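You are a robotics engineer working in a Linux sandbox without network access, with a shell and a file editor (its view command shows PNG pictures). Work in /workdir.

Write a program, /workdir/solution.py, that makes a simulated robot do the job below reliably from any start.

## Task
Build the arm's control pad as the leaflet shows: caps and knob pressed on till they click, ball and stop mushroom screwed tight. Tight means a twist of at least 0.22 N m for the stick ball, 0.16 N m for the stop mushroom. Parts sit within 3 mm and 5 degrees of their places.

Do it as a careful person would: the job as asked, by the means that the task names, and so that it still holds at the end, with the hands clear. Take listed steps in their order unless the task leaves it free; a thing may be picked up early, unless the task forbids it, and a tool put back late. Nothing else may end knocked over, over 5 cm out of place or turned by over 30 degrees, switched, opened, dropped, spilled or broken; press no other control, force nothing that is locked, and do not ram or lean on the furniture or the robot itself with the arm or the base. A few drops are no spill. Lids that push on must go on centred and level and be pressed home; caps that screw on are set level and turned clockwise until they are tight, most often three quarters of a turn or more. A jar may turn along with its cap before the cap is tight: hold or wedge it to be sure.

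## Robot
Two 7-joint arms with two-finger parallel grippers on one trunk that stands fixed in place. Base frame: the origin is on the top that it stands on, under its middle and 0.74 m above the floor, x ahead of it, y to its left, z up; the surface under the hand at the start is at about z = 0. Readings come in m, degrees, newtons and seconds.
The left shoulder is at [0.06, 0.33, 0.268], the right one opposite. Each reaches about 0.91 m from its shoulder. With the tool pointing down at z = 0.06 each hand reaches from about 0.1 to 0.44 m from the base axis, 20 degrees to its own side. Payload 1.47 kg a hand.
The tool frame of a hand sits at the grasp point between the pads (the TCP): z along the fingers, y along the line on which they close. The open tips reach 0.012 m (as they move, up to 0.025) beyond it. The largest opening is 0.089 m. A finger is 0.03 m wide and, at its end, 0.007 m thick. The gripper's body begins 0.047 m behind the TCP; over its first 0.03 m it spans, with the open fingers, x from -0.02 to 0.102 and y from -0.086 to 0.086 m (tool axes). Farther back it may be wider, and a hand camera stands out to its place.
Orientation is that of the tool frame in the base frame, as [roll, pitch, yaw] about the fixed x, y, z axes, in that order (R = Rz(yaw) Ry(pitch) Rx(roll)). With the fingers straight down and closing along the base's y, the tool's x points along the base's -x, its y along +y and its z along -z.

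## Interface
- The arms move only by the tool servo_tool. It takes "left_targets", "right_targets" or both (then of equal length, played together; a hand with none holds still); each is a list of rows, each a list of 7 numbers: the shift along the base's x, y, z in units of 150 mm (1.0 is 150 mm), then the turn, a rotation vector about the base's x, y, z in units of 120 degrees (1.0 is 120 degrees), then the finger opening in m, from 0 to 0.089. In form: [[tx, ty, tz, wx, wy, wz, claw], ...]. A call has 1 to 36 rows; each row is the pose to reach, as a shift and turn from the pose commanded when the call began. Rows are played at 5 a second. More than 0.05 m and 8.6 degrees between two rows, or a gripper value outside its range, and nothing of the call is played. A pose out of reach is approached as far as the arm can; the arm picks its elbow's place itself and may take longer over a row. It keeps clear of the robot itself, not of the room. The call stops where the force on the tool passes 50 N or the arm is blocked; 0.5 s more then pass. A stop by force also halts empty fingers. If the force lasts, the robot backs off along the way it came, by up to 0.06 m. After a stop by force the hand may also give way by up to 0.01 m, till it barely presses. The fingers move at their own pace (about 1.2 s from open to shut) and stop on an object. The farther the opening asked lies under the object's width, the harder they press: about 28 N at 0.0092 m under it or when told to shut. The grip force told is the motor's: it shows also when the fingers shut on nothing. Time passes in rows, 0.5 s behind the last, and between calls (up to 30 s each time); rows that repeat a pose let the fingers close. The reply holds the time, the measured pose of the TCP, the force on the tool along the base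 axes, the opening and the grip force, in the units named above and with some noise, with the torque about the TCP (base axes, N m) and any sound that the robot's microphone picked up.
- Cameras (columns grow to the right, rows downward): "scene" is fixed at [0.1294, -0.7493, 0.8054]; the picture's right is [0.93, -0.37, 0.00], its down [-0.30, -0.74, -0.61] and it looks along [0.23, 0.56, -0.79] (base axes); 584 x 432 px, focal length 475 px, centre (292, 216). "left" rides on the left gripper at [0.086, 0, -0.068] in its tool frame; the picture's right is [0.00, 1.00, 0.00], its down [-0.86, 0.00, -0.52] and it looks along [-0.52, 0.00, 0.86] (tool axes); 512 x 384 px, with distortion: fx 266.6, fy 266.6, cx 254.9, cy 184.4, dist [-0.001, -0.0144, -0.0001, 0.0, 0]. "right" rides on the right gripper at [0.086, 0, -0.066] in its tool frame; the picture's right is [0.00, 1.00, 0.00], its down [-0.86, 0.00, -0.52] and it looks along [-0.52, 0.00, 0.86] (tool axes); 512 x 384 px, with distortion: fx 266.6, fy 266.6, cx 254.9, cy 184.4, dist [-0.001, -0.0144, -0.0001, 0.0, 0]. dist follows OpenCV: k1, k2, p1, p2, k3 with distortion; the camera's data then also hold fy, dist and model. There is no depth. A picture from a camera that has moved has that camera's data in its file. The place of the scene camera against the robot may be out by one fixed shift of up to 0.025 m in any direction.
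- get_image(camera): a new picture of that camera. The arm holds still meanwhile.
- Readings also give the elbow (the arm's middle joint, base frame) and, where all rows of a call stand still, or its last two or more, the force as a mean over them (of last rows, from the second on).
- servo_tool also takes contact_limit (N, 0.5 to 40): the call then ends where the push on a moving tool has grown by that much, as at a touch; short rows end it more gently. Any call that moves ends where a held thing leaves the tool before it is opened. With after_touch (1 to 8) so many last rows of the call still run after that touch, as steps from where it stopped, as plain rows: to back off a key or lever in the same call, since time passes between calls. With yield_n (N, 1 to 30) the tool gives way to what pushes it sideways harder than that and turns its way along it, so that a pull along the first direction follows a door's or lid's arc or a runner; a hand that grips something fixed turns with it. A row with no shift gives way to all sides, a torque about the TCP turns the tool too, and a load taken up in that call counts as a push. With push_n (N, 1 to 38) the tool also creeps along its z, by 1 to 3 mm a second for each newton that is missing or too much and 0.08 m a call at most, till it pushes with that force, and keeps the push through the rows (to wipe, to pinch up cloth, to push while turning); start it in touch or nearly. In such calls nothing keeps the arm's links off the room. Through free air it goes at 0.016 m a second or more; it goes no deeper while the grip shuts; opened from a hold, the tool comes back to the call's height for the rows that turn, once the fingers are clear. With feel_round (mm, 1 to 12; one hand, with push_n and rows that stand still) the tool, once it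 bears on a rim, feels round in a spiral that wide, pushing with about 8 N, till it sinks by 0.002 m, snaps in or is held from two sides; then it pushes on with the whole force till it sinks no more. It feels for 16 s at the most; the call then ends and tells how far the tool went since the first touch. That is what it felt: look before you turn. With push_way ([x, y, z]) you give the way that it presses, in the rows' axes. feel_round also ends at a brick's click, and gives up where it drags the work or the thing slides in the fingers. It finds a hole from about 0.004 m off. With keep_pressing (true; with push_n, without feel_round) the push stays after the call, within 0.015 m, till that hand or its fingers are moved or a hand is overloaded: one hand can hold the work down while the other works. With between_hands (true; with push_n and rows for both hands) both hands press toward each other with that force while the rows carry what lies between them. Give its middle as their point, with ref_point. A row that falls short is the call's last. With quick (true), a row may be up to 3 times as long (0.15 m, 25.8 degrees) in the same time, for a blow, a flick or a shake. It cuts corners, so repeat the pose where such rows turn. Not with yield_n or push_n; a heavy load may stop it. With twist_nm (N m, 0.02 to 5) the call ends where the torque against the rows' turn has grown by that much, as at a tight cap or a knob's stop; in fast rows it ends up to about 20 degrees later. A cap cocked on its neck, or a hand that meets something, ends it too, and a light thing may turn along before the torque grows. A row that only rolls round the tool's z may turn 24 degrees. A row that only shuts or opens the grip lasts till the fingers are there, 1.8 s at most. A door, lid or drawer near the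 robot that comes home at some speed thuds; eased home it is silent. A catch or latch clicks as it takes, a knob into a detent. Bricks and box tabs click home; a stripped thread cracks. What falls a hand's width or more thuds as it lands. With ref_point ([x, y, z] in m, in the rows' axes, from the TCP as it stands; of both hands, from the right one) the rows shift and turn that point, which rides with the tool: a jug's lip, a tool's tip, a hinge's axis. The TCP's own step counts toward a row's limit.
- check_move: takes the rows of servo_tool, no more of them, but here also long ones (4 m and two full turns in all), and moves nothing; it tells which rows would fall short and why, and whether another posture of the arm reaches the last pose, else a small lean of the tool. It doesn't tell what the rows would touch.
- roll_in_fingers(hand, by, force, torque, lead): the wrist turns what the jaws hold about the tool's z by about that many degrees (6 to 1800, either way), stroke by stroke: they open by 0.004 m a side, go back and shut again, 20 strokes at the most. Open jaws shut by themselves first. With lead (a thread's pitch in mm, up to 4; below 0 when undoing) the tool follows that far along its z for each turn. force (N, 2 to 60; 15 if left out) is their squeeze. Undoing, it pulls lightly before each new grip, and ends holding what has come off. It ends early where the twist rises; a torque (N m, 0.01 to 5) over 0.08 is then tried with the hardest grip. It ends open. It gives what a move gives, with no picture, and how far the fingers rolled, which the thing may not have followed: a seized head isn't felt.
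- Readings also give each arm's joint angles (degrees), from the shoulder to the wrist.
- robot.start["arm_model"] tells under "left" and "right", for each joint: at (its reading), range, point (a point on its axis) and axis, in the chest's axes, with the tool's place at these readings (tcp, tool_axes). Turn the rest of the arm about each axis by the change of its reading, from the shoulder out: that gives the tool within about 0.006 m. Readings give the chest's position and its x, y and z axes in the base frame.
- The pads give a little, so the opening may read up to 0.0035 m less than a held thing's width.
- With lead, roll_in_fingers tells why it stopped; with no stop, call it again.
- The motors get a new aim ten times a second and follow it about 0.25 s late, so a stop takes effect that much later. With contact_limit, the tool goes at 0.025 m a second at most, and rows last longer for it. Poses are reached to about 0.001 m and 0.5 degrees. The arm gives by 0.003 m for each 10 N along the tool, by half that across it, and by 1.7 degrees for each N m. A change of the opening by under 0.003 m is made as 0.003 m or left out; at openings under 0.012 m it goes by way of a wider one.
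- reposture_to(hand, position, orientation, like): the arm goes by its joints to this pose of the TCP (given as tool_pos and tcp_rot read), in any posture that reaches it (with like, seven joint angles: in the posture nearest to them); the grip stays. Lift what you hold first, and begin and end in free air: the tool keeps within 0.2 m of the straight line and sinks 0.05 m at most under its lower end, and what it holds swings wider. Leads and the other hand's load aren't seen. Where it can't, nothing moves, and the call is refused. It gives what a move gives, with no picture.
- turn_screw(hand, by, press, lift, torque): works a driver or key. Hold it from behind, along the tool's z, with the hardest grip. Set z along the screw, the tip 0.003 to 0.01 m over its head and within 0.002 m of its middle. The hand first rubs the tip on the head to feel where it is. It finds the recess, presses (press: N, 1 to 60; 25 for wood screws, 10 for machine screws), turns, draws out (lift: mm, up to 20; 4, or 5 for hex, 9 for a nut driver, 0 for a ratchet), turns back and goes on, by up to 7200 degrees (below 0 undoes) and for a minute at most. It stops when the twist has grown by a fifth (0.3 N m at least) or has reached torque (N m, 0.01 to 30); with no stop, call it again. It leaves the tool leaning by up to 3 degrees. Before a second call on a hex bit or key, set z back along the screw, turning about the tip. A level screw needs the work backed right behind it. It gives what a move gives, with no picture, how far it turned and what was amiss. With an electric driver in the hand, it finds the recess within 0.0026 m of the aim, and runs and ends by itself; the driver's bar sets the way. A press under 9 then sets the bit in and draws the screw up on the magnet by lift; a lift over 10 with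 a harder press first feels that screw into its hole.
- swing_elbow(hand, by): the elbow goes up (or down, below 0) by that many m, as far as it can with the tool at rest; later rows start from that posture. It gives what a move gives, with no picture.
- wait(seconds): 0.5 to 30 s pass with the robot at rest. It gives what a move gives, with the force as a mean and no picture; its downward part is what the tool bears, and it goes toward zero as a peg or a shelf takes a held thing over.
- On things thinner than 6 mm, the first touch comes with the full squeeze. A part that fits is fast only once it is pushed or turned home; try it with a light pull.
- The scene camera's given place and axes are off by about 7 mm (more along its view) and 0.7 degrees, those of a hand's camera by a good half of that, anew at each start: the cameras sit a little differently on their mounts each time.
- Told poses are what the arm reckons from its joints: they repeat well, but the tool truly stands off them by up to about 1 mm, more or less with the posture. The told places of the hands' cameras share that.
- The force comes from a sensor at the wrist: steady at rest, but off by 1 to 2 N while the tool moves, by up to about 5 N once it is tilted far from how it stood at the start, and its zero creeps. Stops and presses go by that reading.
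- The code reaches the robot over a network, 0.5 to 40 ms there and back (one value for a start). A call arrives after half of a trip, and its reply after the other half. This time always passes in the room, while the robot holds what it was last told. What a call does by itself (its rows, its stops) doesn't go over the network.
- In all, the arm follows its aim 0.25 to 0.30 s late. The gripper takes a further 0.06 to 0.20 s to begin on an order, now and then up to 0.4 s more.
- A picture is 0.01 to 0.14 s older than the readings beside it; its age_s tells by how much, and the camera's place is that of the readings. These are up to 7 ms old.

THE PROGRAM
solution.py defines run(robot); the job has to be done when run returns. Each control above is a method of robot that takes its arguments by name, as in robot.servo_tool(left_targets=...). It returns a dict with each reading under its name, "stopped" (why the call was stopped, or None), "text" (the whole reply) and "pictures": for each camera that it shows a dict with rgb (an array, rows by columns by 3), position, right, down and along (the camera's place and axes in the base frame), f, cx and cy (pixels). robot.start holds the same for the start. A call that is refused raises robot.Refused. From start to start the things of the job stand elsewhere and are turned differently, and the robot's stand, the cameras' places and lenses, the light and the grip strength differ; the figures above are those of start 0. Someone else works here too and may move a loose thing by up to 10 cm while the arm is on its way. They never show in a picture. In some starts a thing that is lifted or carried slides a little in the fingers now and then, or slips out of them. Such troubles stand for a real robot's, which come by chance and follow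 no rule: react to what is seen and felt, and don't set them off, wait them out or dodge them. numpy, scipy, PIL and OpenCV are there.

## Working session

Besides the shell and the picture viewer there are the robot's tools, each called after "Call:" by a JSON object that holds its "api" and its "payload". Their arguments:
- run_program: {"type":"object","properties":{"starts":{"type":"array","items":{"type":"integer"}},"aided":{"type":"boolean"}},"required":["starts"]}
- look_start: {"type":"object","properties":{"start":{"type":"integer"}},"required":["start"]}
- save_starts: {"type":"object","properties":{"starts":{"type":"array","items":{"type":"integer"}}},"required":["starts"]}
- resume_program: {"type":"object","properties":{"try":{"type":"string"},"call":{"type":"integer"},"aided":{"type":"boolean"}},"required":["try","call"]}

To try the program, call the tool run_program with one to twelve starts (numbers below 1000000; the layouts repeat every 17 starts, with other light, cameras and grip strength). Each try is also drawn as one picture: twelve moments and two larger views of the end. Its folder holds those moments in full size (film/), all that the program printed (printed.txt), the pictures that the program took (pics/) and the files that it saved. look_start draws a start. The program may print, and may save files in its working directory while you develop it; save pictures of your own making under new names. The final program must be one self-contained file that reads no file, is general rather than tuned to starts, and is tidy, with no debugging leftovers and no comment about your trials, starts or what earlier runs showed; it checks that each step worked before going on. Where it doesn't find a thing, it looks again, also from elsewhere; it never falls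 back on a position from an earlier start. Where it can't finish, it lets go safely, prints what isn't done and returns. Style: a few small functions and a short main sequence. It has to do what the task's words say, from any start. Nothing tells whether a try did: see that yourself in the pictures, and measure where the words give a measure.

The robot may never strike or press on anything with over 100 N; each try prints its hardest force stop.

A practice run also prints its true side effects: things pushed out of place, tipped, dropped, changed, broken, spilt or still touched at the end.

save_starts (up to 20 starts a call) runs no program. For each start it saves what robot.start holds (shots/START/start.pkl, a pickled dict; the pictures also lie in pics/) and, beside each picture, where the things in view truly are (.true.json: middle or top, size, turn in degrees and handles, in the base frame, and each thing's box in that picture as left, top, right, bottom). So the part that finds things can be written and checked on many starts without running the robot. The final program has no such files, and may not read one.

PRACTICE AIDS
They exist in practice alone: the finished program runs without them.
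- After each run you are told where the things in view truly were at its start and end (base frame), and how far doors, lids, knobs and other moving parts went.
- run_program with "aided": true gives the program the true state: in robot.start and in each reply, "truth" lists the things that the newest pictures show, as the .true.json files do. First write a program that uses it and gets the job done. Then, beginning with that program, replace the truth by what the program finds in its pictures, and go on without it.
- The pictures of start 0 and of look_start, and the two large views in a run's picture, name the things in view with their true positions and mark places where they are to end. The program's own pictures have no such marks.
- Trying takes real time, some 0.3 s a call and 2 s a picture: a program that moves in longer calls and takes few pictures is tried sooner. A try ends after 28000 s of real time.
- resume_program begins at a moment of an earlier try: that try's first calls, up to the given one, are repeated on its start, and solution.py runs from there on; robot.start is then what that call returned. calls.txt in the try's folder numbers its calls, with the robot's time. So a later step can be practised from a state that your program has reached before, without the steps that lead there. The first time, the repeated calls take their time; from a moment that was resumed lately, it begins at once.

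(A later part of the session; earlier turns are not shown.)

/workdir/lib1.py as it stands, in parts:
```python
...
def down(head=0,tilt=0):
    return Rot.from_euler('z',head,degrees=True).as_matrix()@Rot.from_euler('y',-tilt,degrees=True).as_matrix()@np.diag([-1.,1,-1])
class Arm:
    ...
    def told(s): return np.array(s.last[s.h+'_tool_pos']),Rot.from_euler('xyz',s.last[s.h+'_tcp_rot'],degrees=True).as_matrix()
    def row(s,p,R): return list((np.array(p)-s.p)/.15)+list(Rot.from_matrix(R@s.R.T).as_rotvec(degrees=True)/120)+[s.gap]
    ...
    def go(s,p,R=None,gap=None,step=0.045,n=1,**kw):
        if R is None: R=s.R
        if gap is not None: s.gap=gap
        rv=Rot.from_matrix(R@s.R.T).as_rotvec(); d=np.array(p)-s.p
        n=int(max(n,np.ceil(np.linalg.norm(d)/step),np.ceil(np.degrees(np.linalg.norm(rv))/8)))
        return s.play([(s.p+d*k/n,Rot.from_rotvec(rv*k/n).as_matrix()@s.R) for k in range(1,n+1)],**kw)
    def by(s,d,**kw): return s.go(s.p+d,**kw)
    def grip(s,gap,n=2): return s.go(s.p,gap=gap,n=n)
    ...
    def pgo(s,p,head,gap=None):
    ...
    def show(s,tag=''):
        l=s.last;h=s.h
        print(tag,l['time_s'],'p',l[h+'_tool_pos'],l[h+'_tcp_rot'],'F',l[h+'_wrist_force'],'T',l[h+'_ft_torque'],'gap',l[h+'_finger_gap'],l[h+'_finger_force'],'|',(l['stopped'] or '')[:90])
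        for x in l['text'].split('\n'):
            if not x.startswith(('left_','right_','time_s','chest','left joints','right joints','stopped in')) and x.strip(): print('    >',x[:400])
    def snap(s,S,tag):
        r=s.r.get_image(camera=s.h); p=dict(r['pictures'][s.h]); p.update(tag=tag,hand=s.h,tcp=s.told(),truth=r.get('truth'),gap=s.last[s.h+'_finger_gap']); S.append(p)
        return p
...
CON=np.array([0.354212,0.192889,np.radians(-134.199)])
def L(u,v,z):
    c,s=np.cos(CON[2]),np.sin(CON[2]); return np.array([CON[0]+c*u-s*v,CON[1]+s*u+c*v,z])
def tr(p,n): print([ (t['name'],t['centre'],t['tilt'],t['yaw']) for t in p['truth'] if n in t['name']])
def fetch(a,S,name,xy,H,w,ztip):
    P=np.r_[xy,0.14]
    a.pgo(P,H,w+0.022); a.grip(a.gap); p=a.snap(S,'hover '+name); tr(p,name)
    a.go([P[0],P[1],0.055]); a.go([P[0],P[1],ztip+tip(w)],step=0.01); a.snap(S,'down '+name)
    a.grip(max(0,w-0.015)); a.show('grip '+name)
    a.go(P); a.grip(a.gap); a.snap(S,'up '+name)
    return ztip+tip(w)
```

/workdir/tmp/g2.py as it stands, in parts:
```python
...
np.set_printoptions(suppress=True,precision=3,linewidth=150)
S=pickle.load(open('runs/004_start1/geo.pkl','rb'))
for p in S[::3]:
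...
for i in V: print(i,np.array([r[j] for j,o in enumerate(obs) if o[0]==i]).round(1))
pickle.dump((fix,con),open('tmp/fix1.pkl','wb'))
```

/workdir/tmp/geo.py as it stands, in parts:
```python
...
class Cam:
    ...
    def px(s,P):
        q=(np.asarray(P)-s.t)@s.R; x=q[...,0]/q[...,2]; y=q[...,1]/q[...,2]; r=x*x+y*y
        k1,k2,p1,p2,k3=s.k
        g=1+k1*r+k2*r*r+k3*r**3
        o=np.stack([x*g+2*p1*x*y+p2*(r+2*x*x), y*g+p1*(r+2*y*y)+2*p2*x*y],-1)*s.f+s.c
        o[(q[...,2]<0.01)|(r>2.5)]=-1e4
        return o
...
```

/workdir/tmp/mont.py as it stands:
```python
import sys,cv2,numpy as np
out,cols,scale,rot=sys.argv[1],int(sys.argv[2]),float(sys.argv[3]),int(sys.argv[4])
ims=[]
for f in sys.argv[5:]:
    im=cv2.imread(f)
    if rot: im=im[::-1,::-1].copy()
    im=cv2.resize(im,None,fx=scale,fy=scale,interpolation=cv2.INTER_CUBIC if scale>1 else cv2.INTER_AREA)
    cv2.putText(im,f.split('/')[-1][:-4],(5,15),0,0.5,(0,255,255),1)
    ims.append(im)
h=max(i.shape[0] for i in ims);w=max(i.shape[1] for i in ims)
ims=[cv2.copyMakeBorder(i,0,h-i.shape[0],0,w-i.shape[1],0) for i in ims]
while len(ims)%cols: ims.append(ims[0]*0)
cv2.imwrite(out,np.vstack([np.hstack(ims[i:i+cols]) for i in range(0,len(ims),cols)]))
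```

View /workdir/tmp/a.png

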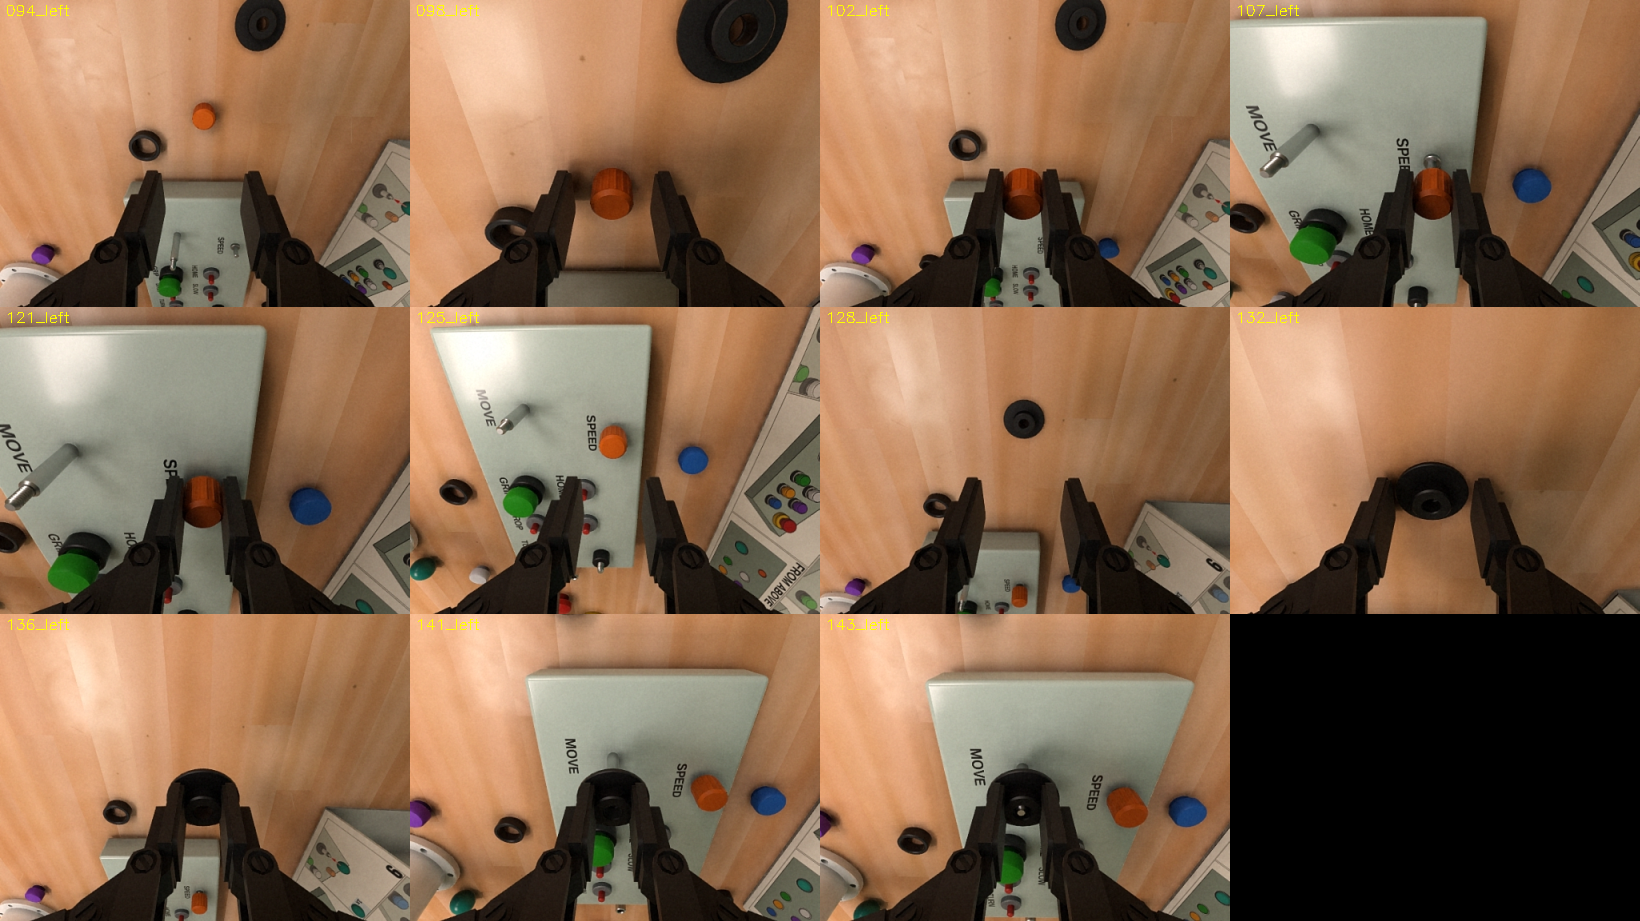

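```bash
cd /workdir && tail -1 runs/013_start1/calls.txt; cat > e.py <<'EOF'
def loc(a):
    p=a.told()[0]; c,s=np.cos(CON[2]),np.sin(CON[2]); d=p[:2]-CON[:2]; print('   local',np.array([c*d[0]+s*d[1],-s*d[0]+c*d[1],p[2]])*1000)
def run(robot):
    a=Arm(robot,'left'); S=[]; a.gap=0.007
    H=-134.2; up=np.array([0,0,1.])
    loc(a)
    a.go(a.p,n=3,push_n=8,feel_round=3); a.show('feel'); loc(a)
    p=a.snap(S,'disc'); tr(p,'disc')
    a.go(np.r_[a.p[:2],0.06],contact_limit=4); a.show('touch'); loc(a)
    p=a.snap(S,'disc'); tr(p,'disc')
    a.grip(0.032); a.go(np.r_[a.p[:2],0.14]); p=a.snap(S,'disc'); tr(p,'disc')
    # knob press
    T=L(-0.062,0.051,0)
    a.go(T+up*0.14,gap=0.0); a.grip(0); a.go(T+up*0.1)
    a.go(T+up*0.07,contact_limit=2); a.show('touch')
    for k in range(12):
        a.by(-up*0.001,n=2); a.show('step')
        if a.last['left_wrist_force'][2]>25: break
    a.go(T+up*0.14); p=a.snap(S,'knob'); tr(p,'knob')
    h=fetch(a,S,'sleeve',[0.21,0.063],H,0.0155,0.008)
    T=L(-0.086,-0.023,0)
    a.pgo(T+up*0.15,H); a.go(T+up*(h+0.085)); a.grip(a.gap); a.snap(S,'over')
    a.go(T+up*(h+0.045),contact_limit=4); a.show('touch'); loc(a)
    p=a.snap(S,'sleeve'); tr(p,'sleeve')
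    a.grip(a.gap)
    pickle.dump(S,open('S.pkl','wb'))
EOF
cat lib1.py e.py > solution.py
```

```text
122 116.9 s servo_tool
```

Call:
{"api": "resume_program", "payload": {"try": "runs/013_start1", "call": 122, "aided": true}}

```text
start 1: the program ran to its end; ended at 161 s after 42 calls; force stops 0; side effects: pad sleeve is still touched; picture: runs/014_start1/film.png
truly, at the start (base frame, m): pad console middle [0.354, 0.194, 0.04], turned -134.0 degrees; button ring middle [0.065, 0.078, 0.006], turned -56.0 degrees; button ring middle [0.226, 0.271, 0.006], turned 91.0 degrees; button ring middle [0.452, 0.372, 0.006], turned -90.0 degrees; button ring middle [0.328, -0.042, 0.006], turned -128.0 degrees; button ring middle [0.302, 0.469, 0.006], turned 120.0 degrees; dust disc middle [0.613, 0.378, 0.006], turned 26.0 degrees; stick sleeve middle [0.21, 0.063, 0.011], turned -121.0 degrees; stop collar middle [0.093, -0.087, 0.006], turned -41.0 degrees; button cap middle [0.553, 0.289, 0.01], turned -25.0 degrees; button cap middle [0.17, -0.165, 0.01], turned -75.0 degrees; button cap middle [0.466, 0.112, 0.01], turned -177.0 degrees; button cap middle [0.084, 0.162, 0.01], turned -148.0 degrees; button cap middle [0.176, 0.362, 0.01], turned -98.0 degrees; stop mushroom middle [0.11, 0.01, 0.014], turned -62.0 degrees; speed knob middle [0.524, 0.354, 0.01], turned -45.0 degrees
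truly, at the end (base frame, m): pad console middle [0.354, 0.194, 0.04], turned -134.0 degrees; button ring middle [0.065, 0.078, 0.006], turned -56.0 degrees; button ring middle [0.226, 0.271, 0.006], turned 91.0 degrees; button ring middle [0.452, 0.372, 0.006], turned -90.0 degrees; button ring middle [0.328, -0.042, 0.006], turned -128.0 degrees; button ring middle [0.328, 0.219, 0.042], turned 119.0 degrees; dust disc middle [0.398, 0.271, 0.042], turned 23.0 degrees; stick sleeve middle [0.398, 0.27, 0.08], turned -122.0 degrees; stop collar middle [0.093, -0.087, 0.006], turned -41.0 degrees; button cap middle [0.328, 0.219, 0.055], turned -27.0 degrees; button cap middle [0.17, -0.165, 0.01], turned -75.0 degrees; button cap middle [0.466, 0.112, 0.01], turned -177.0 degrees; button cap middle [0.084, 0.162, 0.01], turned -148.0 degrees; button cap middle [0.176, 0.362, 0.01], turned -98.0 degrees; stick ball middle [0.036, 0.237, 0.016], turned 15.0 degrees; stop mushroom middle [0.11, 0.01, 0.014], turned -62.0 degrees
   local [-85.2558 -23.2219  64.4   ]
[('dust disc', [0.398, 0.271, 0.042], 0, 23.0)]
touch 122.2 p [0.3971, 0.2702, 0.0644] [-180.0, -0.5, 45.6] F [-0.2, 0.3, 0.0] T [-0.05, 0.0, 0.0] gap 0.0204 28.1 | stopped in row 1 (left hand): the force on the tool changed by as much as was asked; the c
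   local [-85.3255 -23.1502  64.4   ]
[('dust disc', [0.398, 0.271, 0.042], 0, 23.0)]
[('dust disc', [0.398, 0.271, 0.042], 0, 23.0)]
touch 128.7 p [0.4338, 0.2018, 0.0857] [179.9, -0.5, 45.6] F [-0.3, -0.1, 1.3] T [0.01, 0.01, 0.0] gap 0.0 22.2 | stopped in row 1 (left hand): the force on the tool changed by as much as was asked; the c
step 129.6 p [0.4338, 0.2018, 0.0856] [179.9, -0.5, 45.6] F [-0.9, 0.2, 2.8] T [-0.01, 0.0, 0.0] gap 0.0 21.7 | 
step 130.6 p [0.4338, 0.2017, 0.0855] [179.9, -0.5, 45.6] F [-2.1, 0.7, 5.1] T [-0.01, 0.03, 0.0] gap 0.0 22.4 | 
step 131.5 p [0.4339, 0.2017, 0.0855] [180.0, -0.5, 45.6] F [-3.2, 0.8, 7.5] T [0.03, 0.07, 0.0] gap 0.0 21.8 | 
step 132.5 p [0.4339, 0.2017, 0.0854] [180.0, -0.5, 45.6] F [-4.3, 1.2, 9.9] T [0.03, 0.1, 0.0] gap 0.0 22.1 | 
step 133.4 p [0.434, 0.2016, 0.0853] [180.0, -0.5, 45.6] F [-5.3, 1.6, 12.1] T [0.03, 0.15, 0.0] gap 0.0 22.0 | 
step 134.4 p [0.4341, 0.2015, 0.0853] [180.0, -0.5, 45.6] F [-6.3, 1.9, 14.5] T [0.05, 0.18, 0.0] gap 0.0 22.0 | 
step 135.3 p [0.4343, 0.2013, 0.0845] [-179.9, -0.5, 45.6] F [-6.8, 1.9, 15.1] T [0.04, 0.2, -0.01] gap 0.0 22.4 | 
    > heard: snap
step 136.3 p [0.4343, 0.2013, 0.0845] [179.9, -0.5, 45.6] F [-5.8, 1.5, 15.6] T [0.04, 0.17, -0.01] gap 0.0 21.9 | 
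step 137.2 p [0.4344, 0.2013, 0.0844] [179.9, -0.5, 45.6] F [-6.9, 2.2, 18.5] T [0.03, 0.21, -0.02] gap 0.0 22.5 | 
step 138.2 p [0.4345, 0.2012, 0.0844] [179.9, -0.5, 45.6] F [-7.9, 2.3, 20.8] T [0.05, 0.27, 0.0] gap 0.0 22.4 | 
step 139.1 p [0.4345, 0.2011, 0.0844] [179.9, -0.5, 45.6] F [-9.0, 2.6, 23.0] T [0.06, 0.29, 0.03] gap 0.0 22.0 | 
step 140.1 p [0.4347, 0.201, 0.0844] [179.9, -0.4, 45.5] F [-10.7, 1.4, 25.4] T [0.02, 0.34, -0.02] gap 0.0 21.6 | 
[]
[('stick sleeve', [0.21, 0.063, 0.011], 0, -121.0)]
grip sleeve 149.2 p [0.2107, 0.0626, 0.0333] [179.6, -0.2, 45.7] F [0.2, 0.1, 0.1] T [-0.02, 0.03, 0.0] gap 0.0161 27.9 | 
touch 159.7 p [0.3985, 0.2702, 0.1019] [179.7, -0.2, 45.8] F [-0.2, 0.2, 0.4] T [0.01, 0.02, -0.01] gap 0.0161 27.9 | stopped in row 1 (left hand): the force on the tool changed by as much as was asked; the c
   local [-86.3015 -22.1465 101.9   ]
[('stick sleeve', [0.398, 0.27, 0.079], 0, -122.0)]
```

```bash
cd /workdir && head -8 runs/014_start1/printed.txt | cut -c1-420; tail -1 runs/014_start1/calls.txt; cat > e.py <<'EOF'
def loc(a):
    p=a.told()[0]; c,s=np.cos(CON[2]),np.sin(CON[2]); d=p[:2]-CON[:2]; print('   local',np.array([c*d[0]+s*d[1],-s*d[0]+c*d[1],p[2]])*1000)
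def run(robot):
    a=Arm(robot,'left'); S=[]; a.gap=0.0005
    H=-134.2; up=np.array([0,0,1.])
    a.go(a.p,n=3,push_n=5,feel_round=3); a.show('feel'); loc(a)
    p=a.snap(S,'sleeve'); tr(p,'sleeve')
    a.grip(0.028); a.go(np.r_[a.p[:2],0.15]); p=a.snap(S,'sleeve'); tr(p,'sleeve')
    # collar
    H=130
    print(robot.check_move(left_targets=[a.row(np.array([0.093,-0.087,0.03]),down(H))])['text'][:300])
    H=-200
    h=fetch(a,S,'collar',[0.093,-0.087],H,0.048,0.002)
    H=-134.2
    T=L(0.1127,0.036,0)
    a.pgo(T+up*0.14,H); a.go(T+up*(h+0.065)); a.grip(a.gap); a.snap(S,'over')
    a.go(T+up*(h+0.033),contact_limit=4); a.show('touch'); loc(a)
    a.go(a.p,n=3,push_n=5,feel_round=3); a.show('feel'); loc(a)
    p=a.snap(S,'collar'); tr(p,'collar')
    a.grip(0.058); a.go(np.r_[a.p[:2],0.15]); p=a.snap(S,'collar'); tr(p,'collar')
    H=-200
    h=fetch(a,S,'mushroom',[0.11,0.01],H,0.04,0.012)
    H=-134.2
    a.pgo(T+up*0.14,H); a.go(T+up*(h+0.065)); a.grip(a.gap); a.snap(S,'over')
    a.go(T+up*(h+0.045),contact_limit=2); a.show('touch'); loc(a)
    p=a.snap(S,'mushroom'); tr(p,'mushroom')
    a.grip(a.gap)
    pickle.dump(S,open('S.pkl','wb'))
EOF
cat lib1.py e.py > solution.py
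```

```text
   local [-85.6721 -22.6503  96.9   ]
feel 121.2 p [0.397, 0.2702, 0.0644] [-180.0, -0.5, 45.6] F [-0.3, 0.2, 0.3] T [-0.03, -0.01, 0.0] gap 0.0204 27.9 | stopped in row 3 (left hand): it sank and bears again, or is held from two sides; the comm
    > the left tool went since the first touch: [-0.0007, 0.0001, -0.0324]
   local [-85.2558 -23.2219  64.4   ]
[('dust disc', [0.398, 0.271, 0.042], 0, 23.0)]
touch 122.2 p [0.3971, 0.2702, 0.0644] [-180.0, -0.5, 45.6] F [-0.2, 0.3, 0.0] T [-0.05, 0.0, 0.0] gap 0.0204 28.1 | stopped in row 1 (left hand): the force on the tool changed by as much as was asked; the c
   local [-85.3255 -23.1502  64.4   ]
[('dust disc', [0.398, 0.271, 0.042], 0, 23.0)]
164 160.7 s servo_tool
```

Call:
{"api": "resume_program", "payload": {"try": "runs/014_start1", "call": 164, "aided": true}}

```text
start 1: the program ran to its end; ended at 208 s after 43 calls; force stops 0; side effects: pad stop is still touched; picture: runs/015_start1/film.png
truly, at the start (base frame, m): pad console middle [0.354, 0.194, 0.04], turned -134.0 degrees; button ring middle [0.065, 0.078, 0.006], turned -56.0 degrees; button ring middle [0.226, 0.271, 0.006], turned 91.0 degrees; button ring middle [0.452, 0.372, 0.006], turned -90.0 degrees; button ring middle [0.328, -0.042, 0.006], turned -128.0 degrees; button ring middle [0.302, 0.469, 0.006], turned 120.0 degrees; dust disc middle [0.613, 0.378, 0.006], turned 26.0 degrees; stick sleeve middle [0.21, 0.063, 0.011], turned -121.0 degrees; stop collar middle [0.093, -0.087, 0.006], turned -41.0 degrees; button cap middle [0.553, 0.289, 0.01], turned -25.0 degrees; button cap middle [0.17, -0.165, 0.01], turned -75.0 degrees; button cap middle [0.466, 0.112, 0.01], turned -177.0 degrees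; button cap middle [0.084, 0.162, 0.01], turned -148.0 degrees; button cap middle [0.176, 0.362, 0.01], turned -98.0 degrees; stop mushroom middle [0.11, 0.01, 0.014], turned -62.0 degrees; speed knob middle [0.524, 0.354, 0.01], turned -45.0 degrees
truly, at the end (base frame, m): pad console middle [0.354, 0.194, 0.04], turned -134.0 degrees; button ring middle [0.065, 0.078, 0.006], turned -56.0 degrees; button ring middle [0.226, 0.271, 0.006], turned 91.0 degrees; button ring middle [0.452, 0.372, 0.006], turned -90.0 degrees; button ring middle [0.328, -0.042, 0.006], turned -128.0 degrees; button ring middle [0.328, 0.219, 0.042], turned 119.0 degrees; dust disc middle [0.398, 0.271, 0.042], turned 23.0 degrees; stick sleeve middle [0.398, 0.271, 0.059], turned -136.0 degrees; stop collar middle [0.301, 0.088, 0.048], turned 29.0 degrees; button cap middle [0.328, 0.219, 0.055], turned -27.0 degrees; button cap middle [0.17, -0.165, 0.01], turned -75.0 degrees; button cap middle [0.466, 0.112, 0.01], turned -177.0 degrees; button cap middle [0.084, 0.162, 0.01], turned -148.0 degrees; button cap middle [0.176, 0.362, 0.01], turned -98.0 degrees; stick ball middle [0.036, 0.237, 0.016], turned 15.0 degrees; stop mushroom middle [0.301, 0.087, 0.073], turned 3.0 degrees
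feel 166.6 p [0.3979, 0.2716, 0.0812] [179.8, -0.2, 45.8] F [-0.2, 0.2, 0.7] T [0.0, 0.0, -0.01] gap 0.0151 27.9 | stopped in row 3 (left hand): it sank and bears again, or is held from two sides; the comm
    > the left tool went since the first touch: [-0.0006, 0.001, -0.0206]
   local [-86.8869 -23.5527  81.2   ]
[('stick sleeve', [0.397, 0.271, 0.059], 0, -136.0)]
[('stick sleeve', [0.398, 0.271, 0.059], 0, -136.0)]
every row is in reach
[('stop collar', [0.093, -0.087, 0.006], 0, -41.0)]
grip collar 176.9 p [0.0933, -0.0869, 0.0253] [-179.7, 0.0, -20.2] F [0.3, -0.2, 0.5] T [0.0, 0.04, 0.0] gap 0.0473 28.6 | 
touch 185.1 p [0.3016, 0.0869, 0.0724] [-179.7, 0.0, 45.9] F [0.1, -0.1, -0.1] T [0.01, 0.02, 0.0] gap 0.0468 28.0 | stopped in row 1 (left hand): the force on the tool changed by as much as was asked; the c
   local [112.6645  36.1718  72.4   ]
feel 190.2 p [0.3016, 0.0887, 0.0663] [-179.9, 0.1, 46.4] F [1.2, -0.3, 0.9] T [-0.05, 0.04, -0.01] gap 0.0468 27.7 | stopped in row 3 (left hand): it sank and bears again, or is held from two sides; the comm
    > the left tool went since the first touch: [0.0, 0.0021, -0.0052]
   local [111.3741  34.9169  66.3   ]
[('stop collar', [0.301, 0.088, 0.048], 13, 29.0)]
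[('stop collar', [0.301, 0.088, 0.048], 13, 29.0)]
[('stop mushroom', [0.11, 0.01, 0.014], 0, -62.0)]
grip mushroom 199.3 p [0.1098, 0.0097, 0.0365] [179.9, 0.1, -19.5] F [0.1, 0.3, 0.2] T [-0.04, 0.03, 0.0] gap 0.0389 27.5 | 
touch 206.7 p [0.3012, 0.087, 0.0964] [179.8, 0.0, 46.4] F [0.0, 0.7, 1.2] T [0.01, 0.03, 0.0] gap 0.0389 28.2 | stopped in row 1 (left hand): the force on the tool changed by as much as was asked; the c
   local [112.8717  35.8153  96.4   ]
[('stop mushroom', [0.301, 0.087, 0.073], 0, 3.0)]
```

```bash
cd /workdir && python3 tmp/mont.py tmp/a.png 4 0.8 0 runs/015_start1/pics/*_left.png; tail -1 runs/015_start1/calls.txt
```

```text
207 207.7 s servo_tool
```

View /workdir/tmp/a.png

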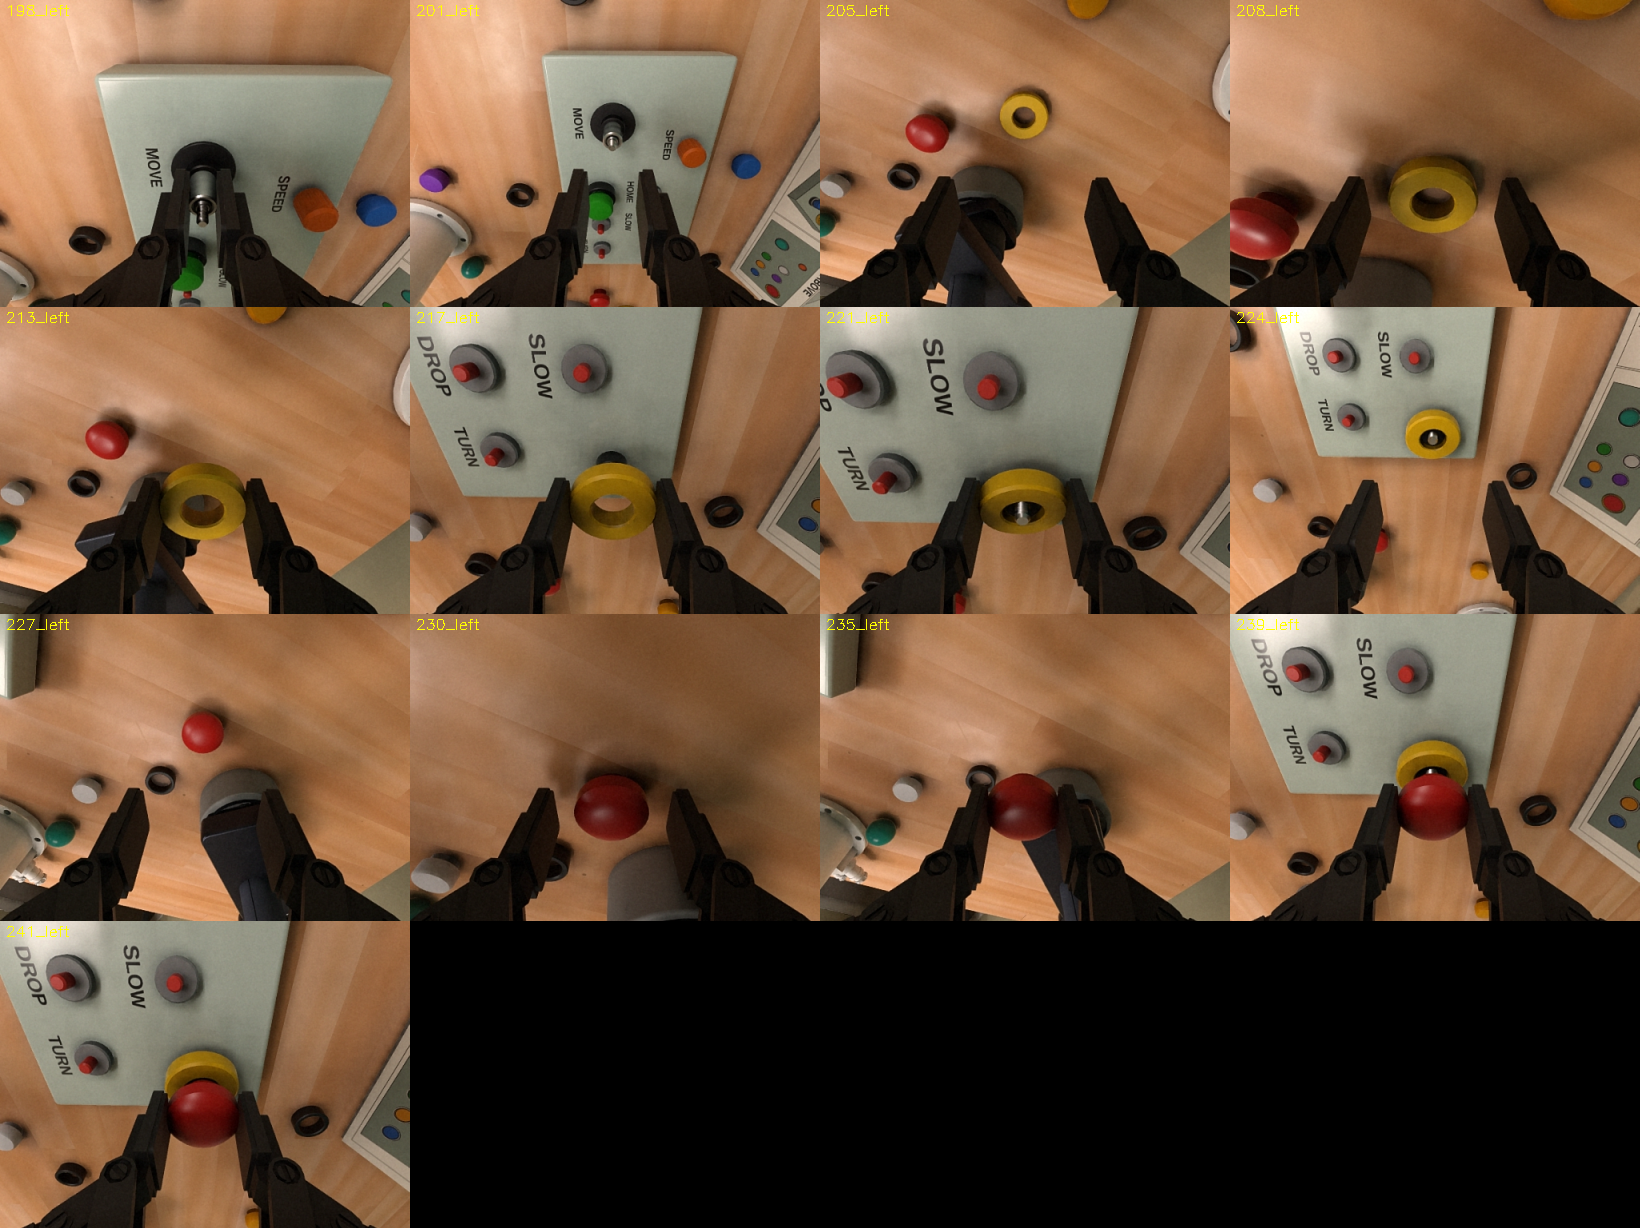

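```bash
cd /workdir && sed -n 175,207p runs/015_start1/calls.txt | tr '\n' ';'; cat >> lib1.py <<'EOF'
up=np.array([0,0,1.])
def local(p):
    c,s=np.cos(CON[2]),np.sin(CON[2]); d=p[:2]-CON[:2]; return np.array([c*d[0]+s*d[1],-s*d[0]+c*d[1],p[2]])*1000
def lv(f):
    c,s=np.cos(CON[2]),np.sin(CON[2]); return np.array([c*f[0]+s*f[1],-s*f[0]+c*f[1],f[2]])
def loc(a,tag=''):
    l=a.last; print(tag,'cmd',local(a.p).round(1),'at',local(a.told()[0]).round(1),'F',lv(l[a.h+'_wrist_force']).round(1),'T',lv(l[a.h+'_ft_torque']).round(2),l[a.h+'_finger_gap'],(l['stopped'] or '')[:50],[x for x in l['text'].split('\n') if 'heard' in x])
EOF
```

```text
175 175.3 s servo_tool;176 175.3 s get_image;177 176.9 s servo_tool;178 178.0 s servo_tool;179 179.0 s servo_tool;180 179.0 s get_image;181 181.3 s servo_tool;182 182.4 s servo_tool;183 183.4 s servo_tool;184 183.4 s get_image;185 185.1 s servo_tool;186 190.2 s servo_tool;187 190.2 s get_image;188 191.4 s servo_tool;189 192.3 s servo_tool;190 192.4 s get_image;191 194.7 s servo_tool;192 195.7 s servo_tool;193 195.7 s get_image;194 196.8 s servo_tool;195 197.7 s servo_tool;196 197.8 s get_image;197 199.3 s servo_tool;198 200.5 s servo_tool;199 201.4 s servo_tool;200 201.4 s get_image;201 203.8 s servo_tool;202 204.6 s servo_tool;203 205.5 s servo_tool;204 205.5 s get_image;205 206.7 s servo_tool;206 206.7 s get_image;207 207.7 s servo_tool;
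```

```bash
cd /workdir && cat > e.py <<'EOF'
def run(robot):
    a=Arm(robot,'left'); S=[]; a.gap=0.033
    h=0.0255
    T=L(0.1127,0.036,0); a.R=down(-134.2)@np.eye(3) if False else a.R
    a.go(T+up*(h+0.050),down(-134.2)); a.grip(a.gap); loc(a,'above'); a.snap(S,'above')
    for u,v in [(0,0),(-.5,0),(.5,0),(0,.5),(0,-.5),(-1,0),(1,0),(0,1),(0,-1),(-.7,-.7),(-.7,.7),(.7,-.7),(.7,.7)]:
        T=L(0.1127+u/1000,0.036+v/1000,0)
        a.go(T+up*(h+0.051),n=2)
        a.go(T+up*(h+0.046),step=0.001); a.grip(a.gap,3); loc(a,f'{u},{v}')
        a.go(np.r_[a.p[:2],h+0.051],n=2)
    p=a.snap(S,'collar'); tr(p,'collar')
    a.grip(a.gap)
    pickle.dump(S,open('S.pkl','wb'))
EOF
cat lib1.py e.py > solution.py
```

```text
(no output)
```

Call:
{"api": "resume_program", "payload": {"try": "runs/015_start1", "call": 183, "aided": true}}

```text
start 1: the program ran to its end; ended at 250 s after 57 calls; force stops 0; side effects: pad collar is still touched; picture: runs/016_start1/film.png
truly, at the start (base frame, m): pad console middle [0.354, 0.194, 0.04], turned -134.0 degrees; button ring middle [0.065, 0.078, 0.006], turned -56.0 degrees; button ring middle [0.226, 0.271, 0.006], turned 91.0 degrees; button ring middle [0.452, 0.372, 0.006], turned -90.0 degrees; button ring middle [0.328, -0.042, 0.006], turned -128.0 degrees; button ring middle [0.302, 0.469, 0.006], turned 120.0 degrees; dust disc middle [0.613, 0.378, 0.006], turned 26.0 degrees; stick sleeve middle [0.21, 0.063, 0.011], turned -121.0 degrees; stop collar middle [0.093, -0.087, 0.006], turned -41.0 degrees; button cap middle [0.553, 0.289, 0.01], turned -25.0 degrees; button cap middle [0.17, -0.165, 0.01], turned -75.0 degrees; button cap middle [0.466, 0.112, 0.01], turned -177.0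 degrees; button cap middle [0.084, 0.162, 0.01], turned -148.0 degrees; button cap middle [0.176, 0.362, 0.01], turned -98.0 degrees; stop mushroom middle [0.11, 0.01, 0.014], turned -62.0 degrees; speed knob middle [0.524, 0.354, 0.01], turned -45.0 degrees
truly, at the end (base frame, m): pad console middle [0.354, 0.194, 0.04], turned -134.0 degrees; button ring middle [0.065, 0.078, 0.006], turned -56.0 degrees; button ring middle [0.226, 0.271, 0.006], turned 91.0 degrees; button ring middle [0.452, 0.372, 0.006], turned -90.0 degrees; button ring middle [0.328, -0.042, 0.006], turned -128.0 degrees; button ring middle [0.328, 0.219, 0.042], turned 119.0 degrees; dust disc middle [0.398, 0.271, 0.042], turned 23.0 degrees; stick sleeve middle [0.398, 0.271, 0.059], turned -136.0 degrees; stop collar middle [0.3, 0.086, 0.057], turned 28.0 degrees; button cap middle [0.328, 0.219, 0.055], turned -27.0 degrees; button cap middle [0.17, -0.165, 0.01], turned -75.0 degrees; button cap middle [0.466, 0.112, 0.01], turned -177.0 degrees; button cap middle [0.084, 0.162, 0.01], turned -148.0 degrees; button cap middle [0.176, 0.362, 0.01], turned -98.0 degrees; stick ball middle [0.036, 0.237, 0.016], turned 15.0 degrees; stop mushroom middle [0.11, 0.01, 0.014], turned -62.0 degrees
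above cmd [112.7  36.   75.5] at [112.7  35.7  75.5] F [-0.  -0.1  0.1] T [ 0.03 -0.   -0.01] 0.0473  []
0,0 cmd [112.7  36.   71.5] at [112.2  35.8  73.1] F [-0.9 -0.8  2.9] T [-0.06  0.02 -0.01] 0.0473  []
-0.5,0 cmd [112.2  36.   71.5] at [111.9  35.6  72.8] F [-0.4 -1.   2.7] T [-0.06  0.02  0.  ] 0.0473  []
0.5,0 cmd [113.2  36.   71.5] at [112.9  35.5  72.1] F [-0.2 -0.6  2.5] T [-0.05 -0.03  0.  ] 0.0473  []
0,0.5 cmd [112.7  36.5  71.5] at [112.5  35.7  72.4] F [-0.2 -0.8  2.6] T [-0.06 -0.05  0.  ] 0.0473  []
0,-0.5 cmd [112.7  35.5  71.5] at [112.9  35.   71.6] F [-0.5  0.1  0.1] T [-0.01 -0.06  0.  ] 0.0473  []
-1,0 cmd [111.7  36.   71.5] at [111.6  35.3  71.1] F [-0.2  0.4  0.3] T [-0.06 -0.03  0.  ] 0.0468  []
1,0 cmd [113.7  36.   71.5] at [113.4  35.   71.7] F [-0.9  0.4  1.4] T [-0.06 -0.01  0.  ] 0.0468  []
0,1 cmd [112.7  37.   71.5] at [112.9  36.   72.2] F [-0.1 -1.3  3.4] T [-0.09 -0.05  0.01] 0.0468  []
0,-1 cmd [112.7  35.   71.5] at [112.9  34.7  71.8] F [-0.8  1.1  1.1] T [ 0.04 -0.02  0.  ] 0.0468  []
-0.7,-0.7 cmd [112.   35.3  71.5] at [111.7  34.3  71. ] F [-0.6  0.6  0. ] T [-0.01 -0.06  0.01] 0.0468  []
-0.7,0.7 cmd [112.   36.7  71.5] at [112.4  35.8  72. ] F [ 0.1 -1.1  2.7] T [-0.09 -0.02  0.  ] 0.0468  []
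0.7,-0.7 cmd [113.4  35.3  71.5] at [113.6  34.8  71.7] F [-1.   1.1  1.4] T [-0.04  0.   -0.01] 0.0468  []
0.7,0.7 cmd [113.4  36.7  71.5] at [113.9  35.7  71.7] F [-1.  -0.7  2.6] T [-0.07  0.02  0.  ] 0.0468  []
[('stop collar', [0.301, 0.086, 0.057], 10, 28.0)]
```

```bash
cd /workdir && cat > e.py <<'EOF'
def run(robot):
    a=Arm(robot,'left'); S=[]; a.gap=0.033
    h=0.0255
    T=L(0.1125,0.0352,0)
    a.go(T+up*(h+0.051),down(-134.2)); a.grip(a.gap); loc(a,'above'); a.snap(S,'above')
    a.go(T+up*(h+0.046),step=0.001); a.grip(a.gap,3); loc(a,'in')
    if a.last['left_wrist_force'][2]<1.5:
        a.go(T+up*(h+0.038),step=0.001); a.grip(a.gap,3); loc(a,'deep'); a.snap(S,'deep')
        for u,v in [(0,.5),(0,1),(0,1.5),(0,2),(0,0),(0,-.5),(0,-1),(0,-1.5),(0,-2),(0,0),(.5,0),(1,0),(1.5,0),(0,0),(-.5,0),(-1,0),(-1.5,0),(0,0)]:
            a.go(L(0.1125+u/1000,0.0352+v/1000,h+0.038),n=1); a.grip(a.gap,3); loc(a,f'{u},{v}')
    a.go(T+up*(h+0.035),step=0.001); a.grip(a.gap,3); loc(a,'down')
    a.grip(0.058); a.go(np.r_[a.p[:2],0.15]); p=a.snap(S,'collar'); tr(p,'collar')
    h=fetch(a,S,'mushroom',[0.11,0.01],-200,0.04,0.012)
    H=-134.2
    a.pgo(T+up*0.14,H); a.go(T+up*(h+0.065)); a.grip(a.gap); a.snap(S,'over')
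    for z in (0.060,0.059,0.058,0.057,0.056,0.055,0.054):
        a.go(T+up*(h+z),step=0.001); a.grip(a.gap,3); loc(a,z)
        if a.last['left_wrist_force'][2]>4: break
    p=a.snap(S,'mushroom'); tr(p,'mushroom')
    a.grip(a.gap)
    pickle.dump(S,open('S.pkl','wb'))
EOF
cat lib1.py e.py > solution.py
```

```text
(no output)
```

Call:
{"api": "resume_program", "payload": {"try": "runs/015_start1", "call": 183, "aided": true}}

```text
start 1: the program ran to its end; ended at 217 s after 32 calls; force stops 0; side effects: pad stop is still touched; picture: runs/017_start1/film.png
truly, at the start (base frame, m): pad console middle [0.354, 0.194, 0.04], turned -134.0 degrees; button ring middle [0.065, 0.078, 0.006], turned -56.0 degrees; button ring middle [0.226, 0.271, 0.006], turned 91.0 degrees; button ring middle [0.452, 0.372, 0.006], turned -90.0 degrees; button ring middle [0.328, -0.042, 0.006], turned -128.0 degrees; button ring middle [0.302, 0.469, 0.006], turned 120.0 degrees; dust disc middle [0.613, 0.378, 0.006], turned 26.0 degrees; stick sleeve middle [0.21, 0.063, 0.011], turned -121.0 degrees; stop collar middle [0.093, -0.087, 0.006], turned -41.0 degrees; button cap middle [0.553, 0.289, 0.01], turned -25.0 degrees; button cap middle [0.17, -0.165, 0.01], turned -75.0 degrees; button cap middle [0.466, 0.112, 0.01], turned -177.0 degrees; button cap middle [0.084, 0.162, 0.01], turned -148.0 degrees; button cap middle [0.176, 0.362, 0.01], turned -98.0 degrees; stop mushroom middle [0.11, 0.01, 0.014], turned -62.0 degrees; speed knob middle [0.524, 0.354, 0.01], turned -45.0 degrees
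truly, at the end (base frame, m): pad console middle [0.354, 0.194, 0.04], turned -134.0 degrees; button ring middle [0.065, 0.078, 0.006], turned -56.0 degrees; button ring middle [0.226, 0.271, 0.006], turned 91.0 degrees; button ring middle [0.452, 0.372, 0.006], turned -90.0 degrees; button ring middle [0.328, -0.042, 0.006], turned -128.0 degrees; button ring middle [0.328, 0.219, 0.042], turned 119.0 degrees; dust disc middle [0.398, 0.271, 0.042], turned 23.0 degrees; stick sleeve middle [0.398, 0.271, 0.059], turned -136.0 degrees; stop collar middle [0.302, 0.089, 0.042], turned 30.0 degrees; button cap middle [0.328, 0.219, 0.055], turned -27.0 degrees; button cap middle [0.17, -0.165, 0.01], turned -75.0 degrees; button cap middle [0.466, 0.112, 0.01], turned -177.0 degrees; button cap middle [0.084, 0.162, 0.01], turned -148.0 degrees; button cap middle [0.176, 0.362, 0.01], turned -98.0 degrees; stick ball middle [0.036, 0.237, 0.016], turned 15.0 degrees; stop mushroom middle [0.301, 0.088, 0.072], turned 3.0 degrees
above cmd [112.5  35.2  76.5] at [112.4  34.5  76.8] F [0.1 0.1 0. ] T [-0.01  0.    0.  ] 0.0473  []
in cmd [112.5  35.2  71.5] at [111.9  34.7  72.5] F [-1.9  0.8  2.2] T [-0.02  0.06 -0.02] 0.0473  []
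down cmd [111.8  34.9  64. ] at [111.7  35.   63.7] F [-3.3 -4.6 10.5] T [-0.09 -0.1   0.  ] 0.0463  []
[('stop collar', [0.301, 0.089, 0.046], 8, 30.0)]
[('stop mushroom', [0.11, 0.01, 0.014], 0, -62.0)]
grip mushroom 202.1 p [0.1098, 0.0096, 0.0365] [179.9, -0.1, -19.9] F [0.1, 0.1, 0.2] T [-0.01, 0.02, 0.0] gap 0.0389 27.7 | 
0.06 cmd [112.5  35.2  96.5] at [113.1  35.3  96.4] F [-0.3  0.1  0.1] T [-0.03 -0.04  0.  ] 0.0389  []
0.059 cmd [112.5  35.2  95.5] at [113.2  34.6  95.6] F [-2.   0.7  2.5] T [-0.03  0.04  0.  ] 0.0389  []
0.058 cmd [112.5  35.2  94.5] at [112.3  34.8  95.1] F [-2.3 -0.3  4.6] T [-0.06  0.04  0.  ] 0.0389  []
[('stop mushroom', [0.301, 0.088, 0.072], 0, 3.0)]
```

```bash
cd /workdir && cut -c1-170 runs/017_start1/printed.txt; tail -1 runs/017_start1/calls.txt
```

```text
above cmd [112.5  35.2  76.5] at [112.4  34.5  76.8] F [0.1 0.1 0. ] T [-0.01  0.    0.  ] 0.0473  []
in cmd [112.5  35.2  71.5] at [111.9  34.7  72.5] F [-1.9  0.8  2.2] T [-0.02  0.06 -0.02] 0.0473  []
down cmd [111.8  34.9  64. ] at [111.7  35.   63.7] F [-3.3 -4.6 10.5] T [-0.09 -0.1   0.  ] 0.0463  []
[('stop collar', [0.301, 0.089, 0.046], 8, 30.0)]
[('stop mushroom', [0.11, 0.01, 0.014], 0, -62.0)]
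grip mushroom 202.1 p [0.1098, 0.0096, 0.0365] [179.9, -0.1, -19.9] F [0.1, 0.1, 0.2] T [-0.01, 0.02, 0.0] gap 0.0389 27.7 | 
0.06 cmd [112.5  35.2  96.5] at [113.1  35.3  96.4] F [-0.3  0.1  0.1] T [-0.03 -0.04  0.  ] 0.0389  []
0.059 cmd [112.5  35.2  95.5] at [113.2  34.6  95.6] F [-2.   0.7  2.5] T [-0.03  0.04  0.  ] 0.0389  []
0.058 cmd [112.5  35.2  94.5] at [112.3  34.8  95.1] F [-2.3 -0.3  4.6] T [-0.06  0.04  0.  ] 0.0389  []
[('stop mushroom', [0.301, 0.088, 0.072], 0, 3.0)]
215 217.2 s servo_tool
```

```bash
cd /workdir && cat > tmp/g6.py <<'EOF'
import sys; sys.path.insert(0,'tmp')
from geo import *
from scipy.optimize import least_squares
from scipy.ndimage import map_coordinates, gaussian_filter1d
np.set_printoptions(suppress=True,precision=2,linewidth=170)
S=pickle.load(open('runs/004_start1/geo.pkl','rb'))
for r in ('012','013','014','015'): S+=pickle.load(open(f'runs/{r}_start1/S.pkl','rb'))
fix,con=pickle.load(open('tmp/fix1.pkl','rb'))
W=np.array([(-86.13,-54.72),(-62.08,32.35),(-0.57,-2.74),(50.62,-2.84),(-0.40,-60.55),(48.86,-60.45),(100.62,-60.40)])/1000
res=0.00025
u,v=np.meshgrid(np.arange(-.024,.0241,res),np.arange(.008,-.0081,-res))
def patch(cam,c):
    P=L(con,np.stack([u+c[0],v+c[1],u*0+0.036],-1)); m=cam.px(P).astype(np.float32)
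    if m.min()<1 or m[...,0].max()>510 or m[...,1].max()>382: return None
    g=cv2.remap(cam.rgb.astype(np.float32).mean(2),m[...,0],m[...,1],cv2.INTER_CUBIC)
    return g
rows=[]
for i,p in enumerate(S):
    cam=Cam(p,fix); r=[patch(cam,c) for c in W]
    if sum(x is not None for x in r)>=2:
        im=np.hstack([u*0 if x is None else x for x in r]).clip(0,255).astype(np.uint8)
        cv2.putText(im,str(i),(0,12),0,0.5,255); rows.append(im)
cv2.imwrite('tmp/a.png',np.vstack(rows[:26])); print(len(rows))
EOF
python3 tmp/g6.py
```

```text
45
```

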